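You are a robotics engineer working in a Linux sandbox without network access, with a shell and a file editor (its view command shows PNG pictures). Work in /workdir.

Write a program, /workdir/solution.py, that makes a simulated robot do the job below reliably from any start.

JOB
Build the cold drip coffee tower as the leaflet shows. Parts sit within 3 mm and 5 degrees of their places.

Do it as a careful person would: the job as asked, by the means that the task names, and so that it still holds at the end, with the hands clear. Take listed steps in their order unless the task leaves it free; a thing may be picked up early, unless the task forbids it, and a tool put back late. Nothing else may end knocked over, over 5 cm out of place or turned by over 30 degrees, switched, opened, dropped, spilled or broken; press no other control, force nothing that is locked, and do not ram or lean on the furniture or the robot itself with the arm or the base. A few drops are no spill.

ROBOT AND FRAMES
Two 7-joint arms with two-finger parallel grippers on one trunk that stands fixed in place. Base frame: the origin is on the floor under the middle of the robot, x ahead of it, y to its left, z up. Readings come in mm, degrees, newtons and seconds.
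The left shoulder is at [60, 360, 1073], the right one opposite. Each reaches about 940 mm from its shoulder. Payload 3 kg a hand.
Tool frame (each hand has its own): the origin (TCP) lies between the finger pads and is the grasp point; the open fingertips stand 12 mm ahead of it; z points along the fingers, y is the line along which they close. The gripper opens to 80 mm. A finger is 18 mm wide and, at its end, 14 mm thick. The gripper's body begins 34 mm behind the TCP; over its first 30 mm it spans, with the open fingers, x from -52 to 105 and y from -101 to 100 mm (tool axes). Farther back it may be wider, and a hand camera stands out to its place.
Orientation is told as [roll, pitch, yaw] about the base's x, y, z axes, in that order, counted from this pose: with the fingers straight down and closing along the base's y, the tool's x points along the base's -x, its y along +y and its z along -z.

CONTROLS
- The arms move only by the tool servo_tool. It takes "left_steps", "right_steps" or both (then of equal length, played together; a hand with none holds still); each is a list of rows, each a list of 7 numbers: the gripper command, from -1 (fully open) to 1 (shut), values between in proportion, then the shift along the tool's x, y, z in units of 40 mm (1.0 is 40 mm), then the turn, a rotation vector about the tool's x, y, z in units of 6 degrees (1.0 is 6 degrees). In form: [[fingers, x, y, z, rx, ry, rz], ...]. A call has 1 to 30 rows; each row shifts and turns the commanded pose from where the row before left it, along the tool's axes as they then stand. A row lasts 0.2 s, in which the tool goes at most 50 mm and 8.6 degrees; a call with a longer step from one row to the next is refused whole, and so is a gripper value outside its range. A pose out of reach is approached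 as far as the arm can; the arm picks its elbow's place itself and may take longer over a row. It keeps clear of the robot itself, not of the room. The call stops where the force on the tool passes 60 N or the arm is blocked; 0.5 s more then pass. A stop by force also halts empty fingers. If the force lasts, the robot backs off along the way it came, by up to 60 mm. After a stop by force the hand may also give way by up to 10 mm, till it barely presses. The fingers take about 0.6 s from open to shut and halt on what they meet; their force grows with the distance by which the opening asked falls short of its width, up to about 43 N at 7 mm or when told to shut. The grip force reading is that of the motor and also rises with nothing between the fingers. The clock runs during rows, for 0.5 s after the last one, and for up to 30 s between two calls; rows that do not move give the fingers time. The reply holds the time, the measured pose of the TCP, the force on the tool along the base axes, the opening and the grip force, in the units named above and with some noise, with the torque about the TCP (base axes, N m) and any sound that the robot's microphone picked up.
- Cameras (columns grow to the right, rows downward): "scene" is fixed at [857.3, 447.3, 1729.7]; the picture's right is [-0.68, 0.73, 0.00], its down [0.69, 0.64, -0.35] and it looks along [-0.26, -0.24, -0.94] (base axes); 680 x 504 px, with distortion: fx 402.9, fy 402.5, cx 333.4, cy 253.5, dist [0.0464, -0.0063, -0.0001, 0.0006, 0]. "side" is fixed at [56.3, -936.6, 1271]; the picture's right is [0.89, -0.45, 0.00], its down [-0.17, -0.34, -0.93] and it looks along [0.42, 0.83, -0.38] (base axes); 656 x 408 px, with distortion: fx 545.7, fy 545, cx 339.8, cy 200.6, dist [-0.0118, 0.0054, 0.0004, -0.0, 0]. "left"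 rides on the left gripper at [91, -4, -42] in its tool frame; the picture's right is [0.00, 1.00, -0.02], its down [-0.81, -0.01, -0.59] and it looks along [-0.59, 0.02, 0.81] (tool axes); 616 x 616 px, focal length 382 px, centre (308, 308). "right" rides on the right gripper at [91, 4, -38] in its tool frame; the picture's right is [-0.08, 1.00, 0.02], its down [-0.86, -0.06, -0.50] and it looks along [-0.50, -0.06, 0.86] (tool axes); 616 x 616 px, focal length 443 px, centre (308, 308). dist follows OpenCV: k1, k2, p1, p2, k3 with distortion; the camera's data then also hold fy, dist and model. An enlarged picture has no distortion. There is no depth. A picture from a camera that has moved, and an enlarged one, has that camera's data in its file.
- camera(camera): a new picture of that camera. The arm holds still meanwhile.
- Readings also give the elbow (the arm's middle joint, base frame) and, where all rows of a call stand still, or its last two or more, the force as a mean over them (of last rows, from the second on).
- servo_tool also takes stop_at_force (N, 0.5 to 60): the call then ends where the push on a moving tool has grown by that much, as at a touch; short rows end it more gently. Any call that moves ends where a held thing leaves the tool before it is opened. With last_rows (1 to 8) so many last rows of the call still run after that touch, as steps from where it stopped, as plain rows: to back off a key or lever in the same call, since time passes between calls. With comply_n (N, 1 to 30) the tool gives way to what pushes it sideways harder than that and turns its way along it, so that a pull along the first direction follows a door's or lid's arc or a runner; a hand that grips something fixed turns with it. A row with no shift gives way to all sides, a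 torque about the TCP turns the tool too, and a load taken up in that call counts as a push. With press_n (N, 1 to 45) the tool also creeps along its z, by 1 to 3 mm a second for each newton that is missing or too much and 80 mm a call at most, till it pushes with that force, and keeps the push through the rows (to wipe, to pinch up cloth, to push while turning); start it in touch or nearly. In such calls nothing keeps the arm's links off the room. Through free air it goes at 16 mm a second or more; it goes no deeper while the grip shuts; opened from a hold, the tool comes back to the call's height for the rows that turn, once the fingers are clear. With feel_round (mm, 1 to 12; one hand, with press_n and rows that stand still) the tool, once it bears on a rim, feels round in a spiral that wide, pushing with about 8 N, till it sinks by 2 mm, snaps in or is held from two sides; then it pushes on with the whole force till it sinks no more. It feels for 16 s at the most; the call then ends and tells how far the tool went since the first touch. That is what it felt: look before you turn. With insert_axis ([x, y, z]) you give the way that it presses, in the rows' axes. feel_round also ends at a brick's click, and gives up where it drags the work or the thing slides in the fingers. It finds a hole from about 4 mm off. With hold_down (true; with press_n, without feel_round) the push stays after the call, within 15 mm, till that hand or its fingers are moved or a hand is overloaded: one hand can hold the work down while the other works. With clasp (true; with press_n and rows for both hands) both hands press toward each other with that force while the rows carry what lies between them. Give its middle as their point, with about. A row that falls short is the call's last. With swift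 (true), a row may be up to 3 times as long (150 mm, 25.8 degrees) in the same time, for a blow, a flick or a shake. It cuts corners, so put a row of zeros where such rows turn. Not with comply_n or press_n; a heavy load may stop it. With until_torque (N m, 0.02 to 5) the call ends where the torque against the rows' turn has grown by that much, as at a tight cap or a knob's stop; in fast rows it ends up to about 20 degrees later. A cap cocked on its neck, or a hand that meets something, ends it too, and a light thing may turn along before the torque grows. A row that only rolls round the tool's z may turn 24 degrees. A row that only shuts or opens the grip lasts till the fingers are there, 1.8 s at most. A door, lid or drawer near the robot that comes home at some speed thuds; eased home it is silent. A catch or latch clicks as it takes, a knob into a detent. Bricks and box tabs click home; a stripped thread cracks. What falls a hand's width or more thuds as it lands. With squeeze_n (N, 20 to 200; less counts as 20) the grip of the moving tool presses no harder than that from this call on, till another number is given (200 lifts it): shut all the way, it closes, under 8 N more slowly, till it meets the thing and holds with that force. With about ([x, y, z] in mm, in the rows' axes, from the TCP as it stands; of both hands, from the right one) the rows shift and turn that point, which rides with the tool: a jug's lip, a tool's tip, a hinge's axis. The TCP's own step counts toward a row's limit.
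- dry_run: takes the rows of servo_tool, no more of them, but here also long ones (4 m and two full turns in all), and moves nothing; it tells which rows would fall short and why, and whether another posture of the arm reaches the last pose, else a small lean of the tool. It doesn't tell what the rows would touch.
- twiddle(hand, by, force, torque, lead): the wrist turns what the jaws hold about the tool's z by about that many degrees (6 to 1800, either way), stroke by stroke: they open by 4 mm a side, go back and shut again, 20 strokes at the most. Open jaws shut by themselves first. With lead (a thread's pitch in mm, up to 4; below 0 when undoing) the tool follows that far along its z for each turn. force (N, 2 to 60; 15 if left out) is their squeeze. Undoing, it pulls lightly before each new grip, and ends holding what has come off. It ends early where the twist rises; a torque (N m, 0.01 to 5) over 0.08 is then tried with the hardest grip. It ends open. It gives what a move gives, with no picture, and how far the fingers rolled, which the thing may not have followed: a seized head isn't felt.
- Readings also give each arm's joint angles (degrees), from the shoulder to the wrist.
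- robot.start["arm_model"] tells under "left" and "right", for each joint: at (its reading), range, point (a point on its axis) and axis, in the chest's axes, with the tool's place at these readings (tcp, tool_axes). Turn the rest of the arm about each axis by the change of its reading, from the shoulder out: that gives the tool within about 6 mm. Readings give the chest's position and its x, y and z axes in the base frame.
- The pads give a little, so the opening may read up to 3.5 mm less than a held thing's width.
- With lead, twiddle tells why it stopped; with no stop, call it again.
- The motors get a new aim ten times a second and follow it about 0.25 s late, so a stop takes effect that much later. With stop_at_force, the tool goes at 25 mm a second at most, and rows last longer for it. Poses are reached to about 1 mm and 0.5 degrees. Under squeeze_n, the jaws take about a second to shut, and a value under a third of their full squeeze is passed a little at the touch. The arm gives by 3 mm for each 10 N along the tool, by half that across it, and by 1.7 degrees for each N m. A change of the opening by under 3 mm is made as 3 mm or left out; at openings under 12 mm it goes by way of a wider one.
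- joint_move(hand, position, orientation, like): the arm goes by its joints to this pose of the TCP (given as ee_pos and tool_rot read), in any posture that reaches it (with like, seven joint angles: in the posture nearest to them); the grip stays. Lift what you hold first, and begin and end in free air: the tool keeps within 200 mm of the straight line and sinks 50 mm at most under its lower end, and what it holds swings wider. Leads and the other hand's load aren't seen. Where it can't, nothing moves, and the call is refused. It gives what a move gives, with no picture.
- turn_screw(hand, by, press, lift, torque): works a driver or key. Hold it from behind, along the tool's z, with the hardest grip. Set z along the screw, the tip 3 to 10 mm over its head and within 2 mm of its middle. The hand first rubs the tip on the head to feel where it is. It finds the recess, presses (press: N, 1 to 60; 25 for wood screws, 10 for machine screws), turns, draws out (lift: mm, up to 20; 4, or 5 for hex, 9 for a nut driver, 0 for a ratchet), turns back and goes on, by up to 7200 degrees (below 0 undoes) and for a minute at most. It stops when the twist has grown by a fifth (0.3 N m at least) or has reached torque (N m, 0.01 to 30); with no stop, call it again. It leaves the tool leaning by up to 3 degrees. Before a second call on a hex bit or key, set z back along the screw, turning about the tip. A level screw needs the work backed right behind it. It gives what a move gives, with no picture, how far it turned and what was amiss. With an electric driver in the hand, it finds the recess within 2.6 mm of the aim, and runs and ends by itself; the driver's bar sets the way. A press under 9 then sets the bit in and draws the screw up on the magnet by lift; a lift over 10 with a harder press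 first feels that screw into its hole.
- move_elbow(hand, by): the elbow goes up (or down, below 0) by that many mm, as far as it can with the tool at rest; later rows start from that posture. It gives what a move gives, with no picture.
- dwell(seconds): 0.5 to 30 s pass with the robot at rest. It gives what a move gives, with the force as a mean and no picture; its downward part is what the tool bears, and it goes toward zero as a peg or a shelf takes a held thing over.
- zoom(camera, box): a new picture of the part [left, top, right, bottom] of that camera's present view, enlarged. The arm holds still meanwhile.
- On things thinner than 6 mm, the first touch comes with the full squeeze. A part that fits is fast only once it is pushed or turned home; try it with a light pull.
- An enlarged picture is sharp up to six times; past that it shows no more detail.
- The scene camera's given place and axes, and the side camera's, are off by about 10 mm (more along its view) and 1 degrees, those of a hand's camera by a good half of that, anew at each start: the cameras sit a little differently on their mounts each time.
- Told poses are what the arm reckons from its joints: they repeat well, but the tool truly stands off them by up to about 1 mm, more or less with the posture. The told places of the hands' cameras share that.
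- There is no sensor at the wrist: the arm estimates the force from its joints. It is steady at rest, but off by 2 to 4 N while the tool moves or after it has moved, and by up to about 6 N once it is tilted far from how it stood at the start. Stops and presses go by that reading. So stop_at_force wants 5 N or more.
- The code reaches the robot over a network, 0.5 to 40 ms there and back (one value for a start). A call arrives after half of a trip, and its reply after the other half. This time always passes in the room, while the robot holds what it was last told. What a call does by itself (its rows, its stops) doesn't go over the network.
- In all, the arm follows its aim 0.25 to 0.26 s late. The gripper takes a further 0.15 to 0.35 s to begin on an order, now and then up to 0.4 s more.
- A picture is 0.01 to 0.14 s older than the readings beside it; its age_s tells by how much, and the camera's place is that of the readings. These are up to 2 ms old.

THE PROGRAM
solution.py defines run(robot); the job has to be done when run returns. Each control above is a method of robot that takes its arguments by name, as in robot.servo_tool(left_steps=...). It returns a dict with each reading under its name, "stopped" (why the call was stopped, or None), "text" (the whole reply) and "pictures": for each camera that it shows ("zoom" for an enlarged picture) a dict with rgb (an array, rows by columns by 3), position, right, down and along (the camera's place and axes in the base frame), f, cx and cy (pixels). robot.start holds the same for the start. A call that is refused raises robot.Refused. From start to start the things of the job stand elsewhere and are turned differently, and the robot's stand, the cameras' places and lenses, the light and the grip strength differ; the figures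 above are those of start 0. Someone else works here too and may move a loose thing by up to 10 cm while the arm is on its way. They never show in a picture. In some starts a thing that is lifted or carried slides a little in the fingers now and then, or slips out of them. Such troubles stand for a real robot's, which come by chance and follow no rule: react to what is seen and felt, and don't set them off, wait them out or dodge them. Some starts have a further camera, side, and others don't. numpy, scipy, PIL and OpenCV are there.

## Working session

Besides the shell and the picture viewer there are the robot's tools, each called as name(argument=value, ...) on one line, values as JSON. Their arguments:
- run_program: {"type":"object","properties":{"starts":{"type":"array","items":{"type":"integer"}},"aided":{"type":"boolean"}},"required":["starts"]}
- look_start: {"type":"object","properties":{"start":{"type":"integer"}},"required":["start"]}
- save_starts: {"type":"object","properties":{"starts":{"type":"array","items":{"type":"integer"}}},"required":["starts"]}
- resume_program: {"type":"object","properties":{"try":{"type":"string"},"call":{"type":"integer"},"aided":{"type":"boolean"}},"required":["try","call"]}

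Start 0 reads:
clock: 0.0
left_ee_pos: [589.1, 297.4, 943.9]
left_tool_rot: [0.0, 0.0, -0.1]
left_ft_force: [0.0, 0.0, 0.0]
left_torque: [0.0, 0.0, 0.0]
left_gripper_width: 80.1
left_gripper_force: 0.1
left_joint angles: [4.7, 7.5, 2.0, 129.6, -0.4, 42.9, 6.9]
left_elbow: [181.9, 347.1, 1376.0]
right_ee_pos: [544.2, -206.0, 989.4]
right_tool_rot: [0.0, 0.0, -0.1]
right_ft_force: [0.0, 0.0, 0.0]
right_torque: [0.0, 0.0, 0.0]
right_gripper_width: 80.1
right_gripper_force: 0.1
right_joint angles: [13.6, -0.7, 4.0, 132.4, 0.1, 48.3, 17.6]
right_elbow: [135.0, -336.0, 1390.0]
chest position: [0.0, -0.1, 1072.9]
chest axes: [[1.0, -0.0002, 0.0], [0.0002, 1.0, 0.0], [0.0, 0.0, 1.0]]
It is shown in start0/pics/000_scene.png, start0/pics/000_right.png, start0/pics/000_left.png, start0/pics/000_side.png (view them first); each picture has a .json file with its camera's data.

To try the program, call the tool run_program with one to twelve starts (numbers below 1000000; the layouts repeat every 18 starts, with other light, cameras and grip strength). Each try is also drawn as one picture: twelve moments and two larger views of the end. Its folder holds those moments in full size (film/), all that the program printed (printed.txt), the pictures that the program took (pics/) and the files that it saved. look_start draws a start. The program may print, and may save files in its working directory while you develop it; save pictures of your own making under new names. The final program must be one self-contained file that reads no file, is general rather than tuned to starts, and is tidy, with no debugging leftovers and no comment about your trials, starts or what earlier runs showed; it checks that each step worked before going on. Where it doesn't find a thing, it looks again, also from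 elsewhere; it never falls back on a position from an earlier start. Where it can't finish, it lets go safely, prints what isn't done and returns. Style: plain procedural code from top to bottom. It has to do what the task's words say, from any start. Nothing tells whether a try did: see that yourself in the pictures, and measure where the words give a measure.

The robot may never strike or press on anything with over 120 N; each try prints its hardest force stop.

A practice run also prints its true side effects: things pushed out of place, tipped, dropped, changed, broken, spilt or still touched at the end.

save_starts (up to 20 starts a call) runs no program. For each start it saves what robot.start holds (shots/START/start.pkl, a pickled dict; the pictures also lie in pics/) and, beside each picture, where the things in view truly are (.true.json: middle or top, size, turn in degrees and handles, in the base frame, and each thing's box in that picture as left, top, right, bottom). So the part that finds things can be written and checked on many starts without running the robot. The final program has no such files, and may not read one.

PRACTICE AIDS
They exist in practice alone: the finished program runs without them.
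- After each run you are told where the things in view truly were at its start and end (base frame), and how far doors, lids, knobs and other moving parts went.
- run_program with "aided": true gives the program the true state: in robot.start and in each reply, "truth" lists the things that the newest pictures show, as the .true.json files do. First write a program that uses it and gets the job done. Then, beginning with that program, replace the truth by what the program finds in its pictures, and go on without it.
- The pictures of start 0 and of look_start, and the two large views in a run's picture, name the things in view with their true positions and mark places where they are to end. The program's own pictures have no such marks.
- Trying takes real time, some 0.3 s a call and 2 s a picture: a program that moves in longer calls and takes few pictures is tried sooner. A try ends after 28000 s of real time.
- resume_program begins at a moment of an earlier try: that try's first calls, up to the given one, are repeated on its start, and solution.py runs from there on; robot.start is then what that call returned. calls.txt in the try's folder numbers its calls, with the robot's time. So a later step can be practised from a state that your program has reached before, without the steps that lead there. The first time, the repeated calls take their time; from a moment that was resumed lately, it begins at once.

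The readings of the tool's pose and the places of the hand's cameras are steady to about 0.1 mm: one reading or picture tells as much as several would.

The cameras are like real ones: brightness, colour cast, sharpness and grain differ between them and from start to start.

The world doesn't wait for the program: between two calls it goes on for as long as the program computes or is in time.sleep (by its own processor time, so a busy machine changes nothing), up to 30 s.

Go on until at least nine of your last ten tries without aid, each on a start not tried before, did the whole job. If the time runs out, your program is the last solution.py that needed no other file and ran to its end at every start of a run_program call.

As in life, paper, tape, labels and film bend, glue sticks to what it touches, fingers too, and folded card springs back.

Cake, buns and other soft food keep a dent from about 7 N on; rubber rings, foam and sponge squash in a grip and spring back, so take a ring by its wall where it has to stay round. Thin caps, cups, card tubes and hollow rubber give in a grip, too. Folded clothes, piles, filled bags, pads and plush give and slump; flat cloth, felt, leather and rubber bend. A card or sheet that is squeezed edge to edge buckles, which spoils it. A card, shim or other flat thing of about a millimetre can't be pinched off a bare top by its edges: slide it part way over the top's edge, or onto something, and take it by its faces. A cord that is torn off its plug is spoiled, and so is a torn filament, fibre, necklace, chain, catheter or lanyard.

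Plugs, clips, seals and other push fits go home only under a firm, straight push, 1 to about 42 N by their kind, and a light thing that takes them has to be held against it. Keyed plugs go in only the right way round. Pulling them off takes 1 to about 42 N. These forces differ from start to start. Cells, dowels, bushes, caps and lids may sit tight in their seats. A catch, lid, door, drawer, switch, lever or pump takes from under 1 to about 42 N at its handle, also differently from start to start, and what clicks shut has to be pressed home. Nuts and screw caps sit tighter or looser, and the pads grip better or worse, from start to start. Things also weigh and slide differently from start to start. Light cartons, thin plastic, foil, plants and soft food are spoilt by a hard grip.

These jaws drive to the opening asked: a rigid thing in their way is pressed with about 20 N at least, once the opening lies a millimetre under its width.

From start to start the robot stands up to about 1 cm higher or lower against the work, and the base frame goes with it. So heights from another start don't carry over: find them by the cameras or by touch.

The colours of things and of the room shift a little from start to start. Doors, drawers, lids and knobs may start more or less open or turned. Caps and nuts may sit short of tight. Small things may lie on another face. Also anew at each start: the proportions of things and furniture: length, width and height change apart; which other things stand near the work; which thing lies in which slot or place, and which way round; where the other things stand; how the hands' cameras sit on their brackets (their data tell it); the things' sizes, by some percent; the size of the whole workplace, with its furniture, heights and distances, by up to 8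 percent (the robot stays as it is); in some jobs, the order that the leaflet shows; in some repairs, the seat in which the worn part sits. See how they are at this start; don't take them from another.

```bash
cd /workdir; ls -laR . | head -50; for f in start0/pics/*.json; do echo $f; cat $f; echo; done
```

```text
.:
total 16
drwxr-xr-x  4 agent agent 4096 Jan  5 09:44 .
drwxr-xr-x 22 root  root  4096 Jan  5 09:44 ..
drwxr-xr-x  2 agent agent 4096 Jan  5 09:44 pics
drwxr-xr-x  3 agent agent 4096 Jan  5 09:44 start0

./pics:
total 8
drwxr-xr-x 2 agent agent 4096 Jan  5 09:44 .
drwxr-xr-x 4 agent agent 4096 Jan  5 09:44 ..

./start0:
total 12
drwxr-xr-x 3 agent agent 4096 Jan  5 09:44 .
drwxr-xr-x 4 agent agent 4096 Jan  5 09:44 ..
drwxr-xr-x 2 agent agent 4096 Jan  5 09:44 pics

./start0/pics:
total 1748
drwxr-xr-x 2 agent agent   4096 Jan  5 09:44 .
drwxr-xr-x 3 agent agent   4096 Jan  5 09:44 ..
-rw-r--r-- 1 agent agent    195 Jan  1  1970 000_left.json
-rw-r--r-- 1 agent agent 463695 Jan  1  1970 000_left.png
-rw-r--r-- 1 agent agent    199 Jan  1  1970 000_right.json
-rw-r--r-- 1 agent agent 398205 Jan  1  1970 000_right.png
-rw-r--r-- 1 agent agent    273 Jan  1  1970 000_scene.json
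-rw-r--r-- 1 agent agent 540286 Jan  1  1970 000_scene.png
-rw-r--r-- 1 agent agent    271 Jan  1  1970 000_side.json
-rw-r--r-- 1 agent agent 353314 Jan  1  1970 000_side.png
start0/pics/000_left.json
{"position": [498.4, 293.6, 986.1], "right": [0.0009, 0.9997, 0.0233], "down": [0.8085, -0.0144, 0.5883], "along": [0.5885, 0.0182, -0.8083], "f": 381.5, "cx": 308.0, "cy": 308.0, "age_s": 0.055}
start0/pics/000_right.json
{"position": [453.4, -203.0, 1028.7], "right": [0.0802, 0.9965, -0.0227], "down": [0.8626, -0.0581, 0.5025], "along": [0.4995, -0.0599, -0.8642], "f": 442.7, "cx": 308.0, "cy": 308.0, "age_s": 0.036}
start0/pics/000_scene.json
{"position": [857.3, 447.3, 1729.7], "right": [-0.6816, 0.7317, 0.0], "down": [0.685, 0.6381, -0.3516], "along": [-0.2572, -0.2396, -0.9362], "f": 402.9, "cx": 333.4, "cy": 253.5, "fy": 402.5, "dist": [0.0464, -0.0063, -0.0001, 0.0006, 0], "model": "radial", "age_s": 0.05}
start0/pics/000_side.json
{"position": [56.3, -936.6, 1271.0], "right": [0.8918, -0.4524, 0.0], "down": [-0.1708, -0.3366, -0.926], "along": [0.4189, 0.8258, -0.3775], "f": 545.7, "cx": 339.8, "cy": 200.6, "fy": 545.0, "dist": [-0.0118, 0.0054, 0.0004, -0.0, 0], "model": "radial", "age_s": 0.035}
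```

View /workdir/start0/pics/000_scene.png

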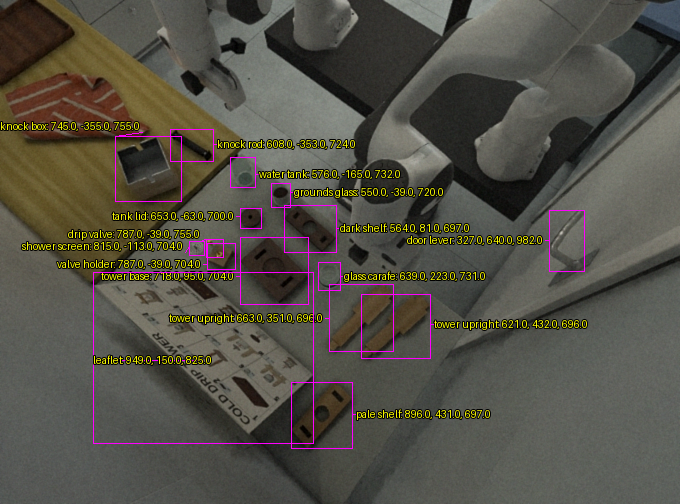

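View /workdir/start0/pics/000_right.png

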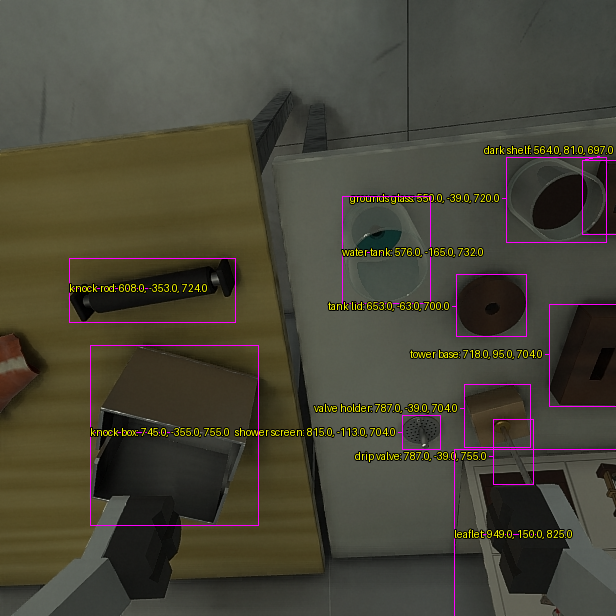

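View /workdir/start0/pics/000_left.png

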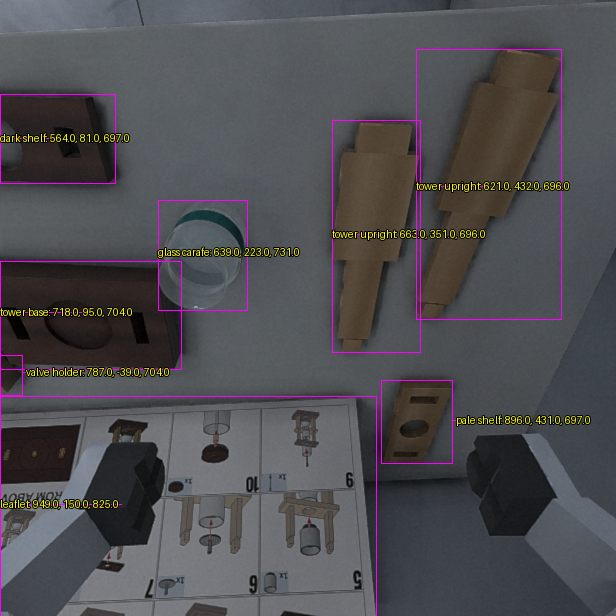

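View /workdir/start0/pics/000_side.png

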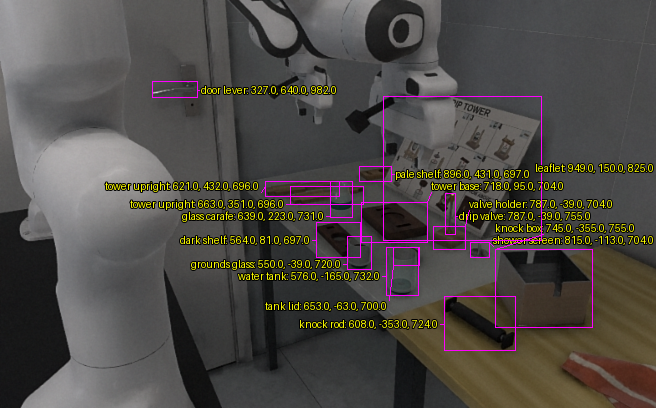

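save_starts(starts=[0,1,2,3,4,5,6,7,8,9,10,11,12,13,14,15,16,17])

```text
shots/0: start.pkl, pics/000_scene.true.json, pics/000_right.true.json, pics/000_left.true.json, pics/000_side.true.json
shots/1: start.pkl, pics/000_scene.true.json, pics/000_right.true.json, pics/000_left.true.json, pics/000_side.true.json
shots/2: start.pkl, pics/000_scene.true.json, pics/000_right.true.json, pics/000_left.true.json, pics/000_side.true.json
shots/3: start.pkl, pics/000_scene.true.json, pics/000_right.true.json, pics/000_left.true.json, pics/000_side.true.json
shots/4: start.pkl, pics/000_scene.true.json, pics/000_right.true.json, pics/000_left.true.json, pics/000_side.true.json
shots/5: start.pkl, pics/000_scene.true.json, pics/000_right.true.json, pics/000_left.true.json, pics/000_side.true.json
shots/6: start.pkl, pics/000_scene.true.json, pics/000_right.true.json, pics/000_left.true.json, pics/000_side.true.json
shots/7: start.pkl, pics/000_scene.true.json, pics/000_right.true.json, pics/000_left.true.json, pics/000_side.true.json
shots/8: start.pkl, pics/000_scene.true.json, pics/000_right.true.json, pics/000_left.true.json, pics/000_side.true.json
shots/9: start.pkl, pics/000_scene.true.json, pics/000_right.true.json, pics/000_left.true.json, pics/000_side.true.json
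shots/10: start.pkl, pics/000_scene.true.json, pics/000_right.true.json, pics/000_left.true.json, pics/000_side.true.json
shots/11: start.pkl, pics/000_scene.true.json, pics/000_right.true.json, pics/000_left.true.json, pics/000_side.true.json
shots/12: start.pkl, pics/000_scene.true.json, pics/000_right.true.json, pics/000_left.true.json, pics/000_side.true.json
shots/13: start.pkl, pics/000_scene.true.json, pics/000_right.true.json, pics/000_left.true.json, pics/000_side.true.json
shots/14: start.pkl, pics/000_scene.true.json, pics/000_right.true.json, pics/000_left.true.json, pics/000_side.true.json
shots/15: start.pkl, pics/000_scene.true.json, pics/000_right.true.json, pics/000_left.true.json, pics/000_side.true.json
shots/16: start.pkl, pics/000_scene.true.json, pics/000_right.true.json, pics/000_left.true.json, pics/000_side.true.json
shots/17: start.pkl, pics/000_scene.true.json, pics/000_right.true.json, pics/000_left.true.json, pics/000_side.true.json
```

```bash
cd /workdir; ls -R shots | head -40; cat shots/0/pics/*scene*.true.json; nproc; free -g; python3 -c "import cv2,scipy,numpy;print(cv2.__version__,scipy.__version__,numpy.__version__)"; pip list 2>/dev/null
```

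```text
shots:
0
1
10
11
12
13
14
15
16
17
2
3
4
5
6
7
8
9

shots/0:
pics
start.pkl

shots/0/pics:
000_left.json
000_left.png
000_left.true.json
000_right.json
000_right.png
000_right.true.json
000_scene.json
000_scene.png
000_scene.true.json
000_side.json
000_side.png
000_side.true.json

shots/1:
pics
{"time_s": 0.0, "things": [{"name": "tower base", "centre": [718.0, 95.0, 704.0], "size": [157.0, 101.0, 26.0], "yaw": -94.0, "tilt": 0, "foot_top_z": [691.0, 717.0], "box": [240, 237, 308, 304]}, {"name": "tower upright", "centre": [663.0, 351.0, 696.0], "size": [11.0, 55.0, 216.0], "yaw": -3.0, "tilt": 90, "foot_top_z": [691.0, 702.0], "box": [329, 284, 393, 351]}, {"name": "tower upright", "centre": [621.0, 432.0, 696.0], "size": [11.0, 55.0, 216.0], "yaw": -7.0, "tilt": 90, "foot_top_z": [691.0, 702.0], "box": [361, 294, 430, 358]}, {"name": "pale shelf", "centre": [896.0, 431.0, 697.0], "size": [147.0, 55.0, 13.0], "yaw": -3.0, "tilt": 0, "foot_top_z": [691.0, 704.0], "box": [291, 382, 352, 448]}, {"name": "dark shelf", "centre": [564.0, 81.0, 697.0], "size": [147.0, 55.0, 13.0], "yaw": -92.0, "tilt": 0, "foot_top_z": [691.0, 704.0], "box": [284, 205, 336, 252]}, {"name": "glass carafe", "centre": [639.0, 223.0, 731.0], "size": [55.0, 55.0, 81.0], "yaw": 110.0, "tilt": 0, "foot_top_z": [691.0, 772.0], "box": [318, 262, 340, 290]}, {"name": "grounds glass", "centre": [550.0, -39.0, 720.0], "size": [50.0, 50.0, 58.0], "yaw": -7.0, "tilt": 0, "foot_top_z": [691.0, 749.0], "box": [271, 183, 290, 207]}, {"name": "shower screen", "centre": [815.0, -113.0, 704.0], "size": [41.0, 41.0, 26.0], "yaw": -76.0, "tilt": 0, "foot_top_z": [691.0, 717.0], "box": [189, 241, 204, 255]}, {"name": "water tank", "centre": [576.0, -165.0, 732.0], "size": [57.0, 57.0, 82.0], "yaw": -131.0, "tilt":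 0, "foot_top_z": [691.0, 773.0], "box": [230, 157, 255, 187]}, {"name": "drip valve", "centre": [787.0, -39.0, 755.0], "size": [17.0, 17.0, 120.0], "yaw": 66.0, "tilt": 0, "foot_top_z": [695.0, 814.0], "box": [206, 239, 223, 257]}, {"name": "tank lid", "centre": [653.0, -63.0, 700.0], "size": [57.0, 56.0, 18.0], "yaw": -168.0, "tilt": 0, "foot_top_z": [691.0, 709.0], "box": [240, 208, 261, 228]}, {"name": "knock rod", "centre": [608.0, -353.0, 724.0], "size": [133.0, 25.0, 25.0], "yaw": -83.0, "tilt": 0, "foot_top_z": [711.0, 736.0], "box": [170, 129, 213, 161]}, {"name": "knock box", "centre": [745.0, -355.0, 755.0], "size": [116.0, 116.0, 87.0], "yaw": -112.0, "tilt": 0, "foot_top_z": [711.0, 798.0], "box": [115, 136, 181, 201]}, {"name": "valve holder", "centre": [787.0, -39.0, 704.0], "size": [51.0, 51.0, 26.0], "yaw": -72.0, "tilt": 0, "foot_top_z": [691.0, 717.0], "box": [207, 243, 235, 269]}, {"name": "leaflet", "centre": [949.0, 150.0, 825.0], "size": [420.0, 189.0, 268.0], "yaw": -88.0, "tilt": 0, "foot_top_z": [691.0, 959.0], "box": [93, 272, 313, 443]}, {"name": "door lever", "centre": [327.0, 640.0, 982.0], "handles": [[300.0, 564.0, 983.0]], "moves": "turns", "axis": [0.04, -1.0, 0.0], "pivot": [366.0, 622.0, 981.0], "now": -0.0, "shut_open": [0.0, 40.0], "box": [549, 210, 584, 271]}]}2
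               total        used        free      shared  buff/cache   available
Mem:               3           0           3           0           0           3
Swap:              0           0           0
4.12.0 1.16.1 2.3.5
```

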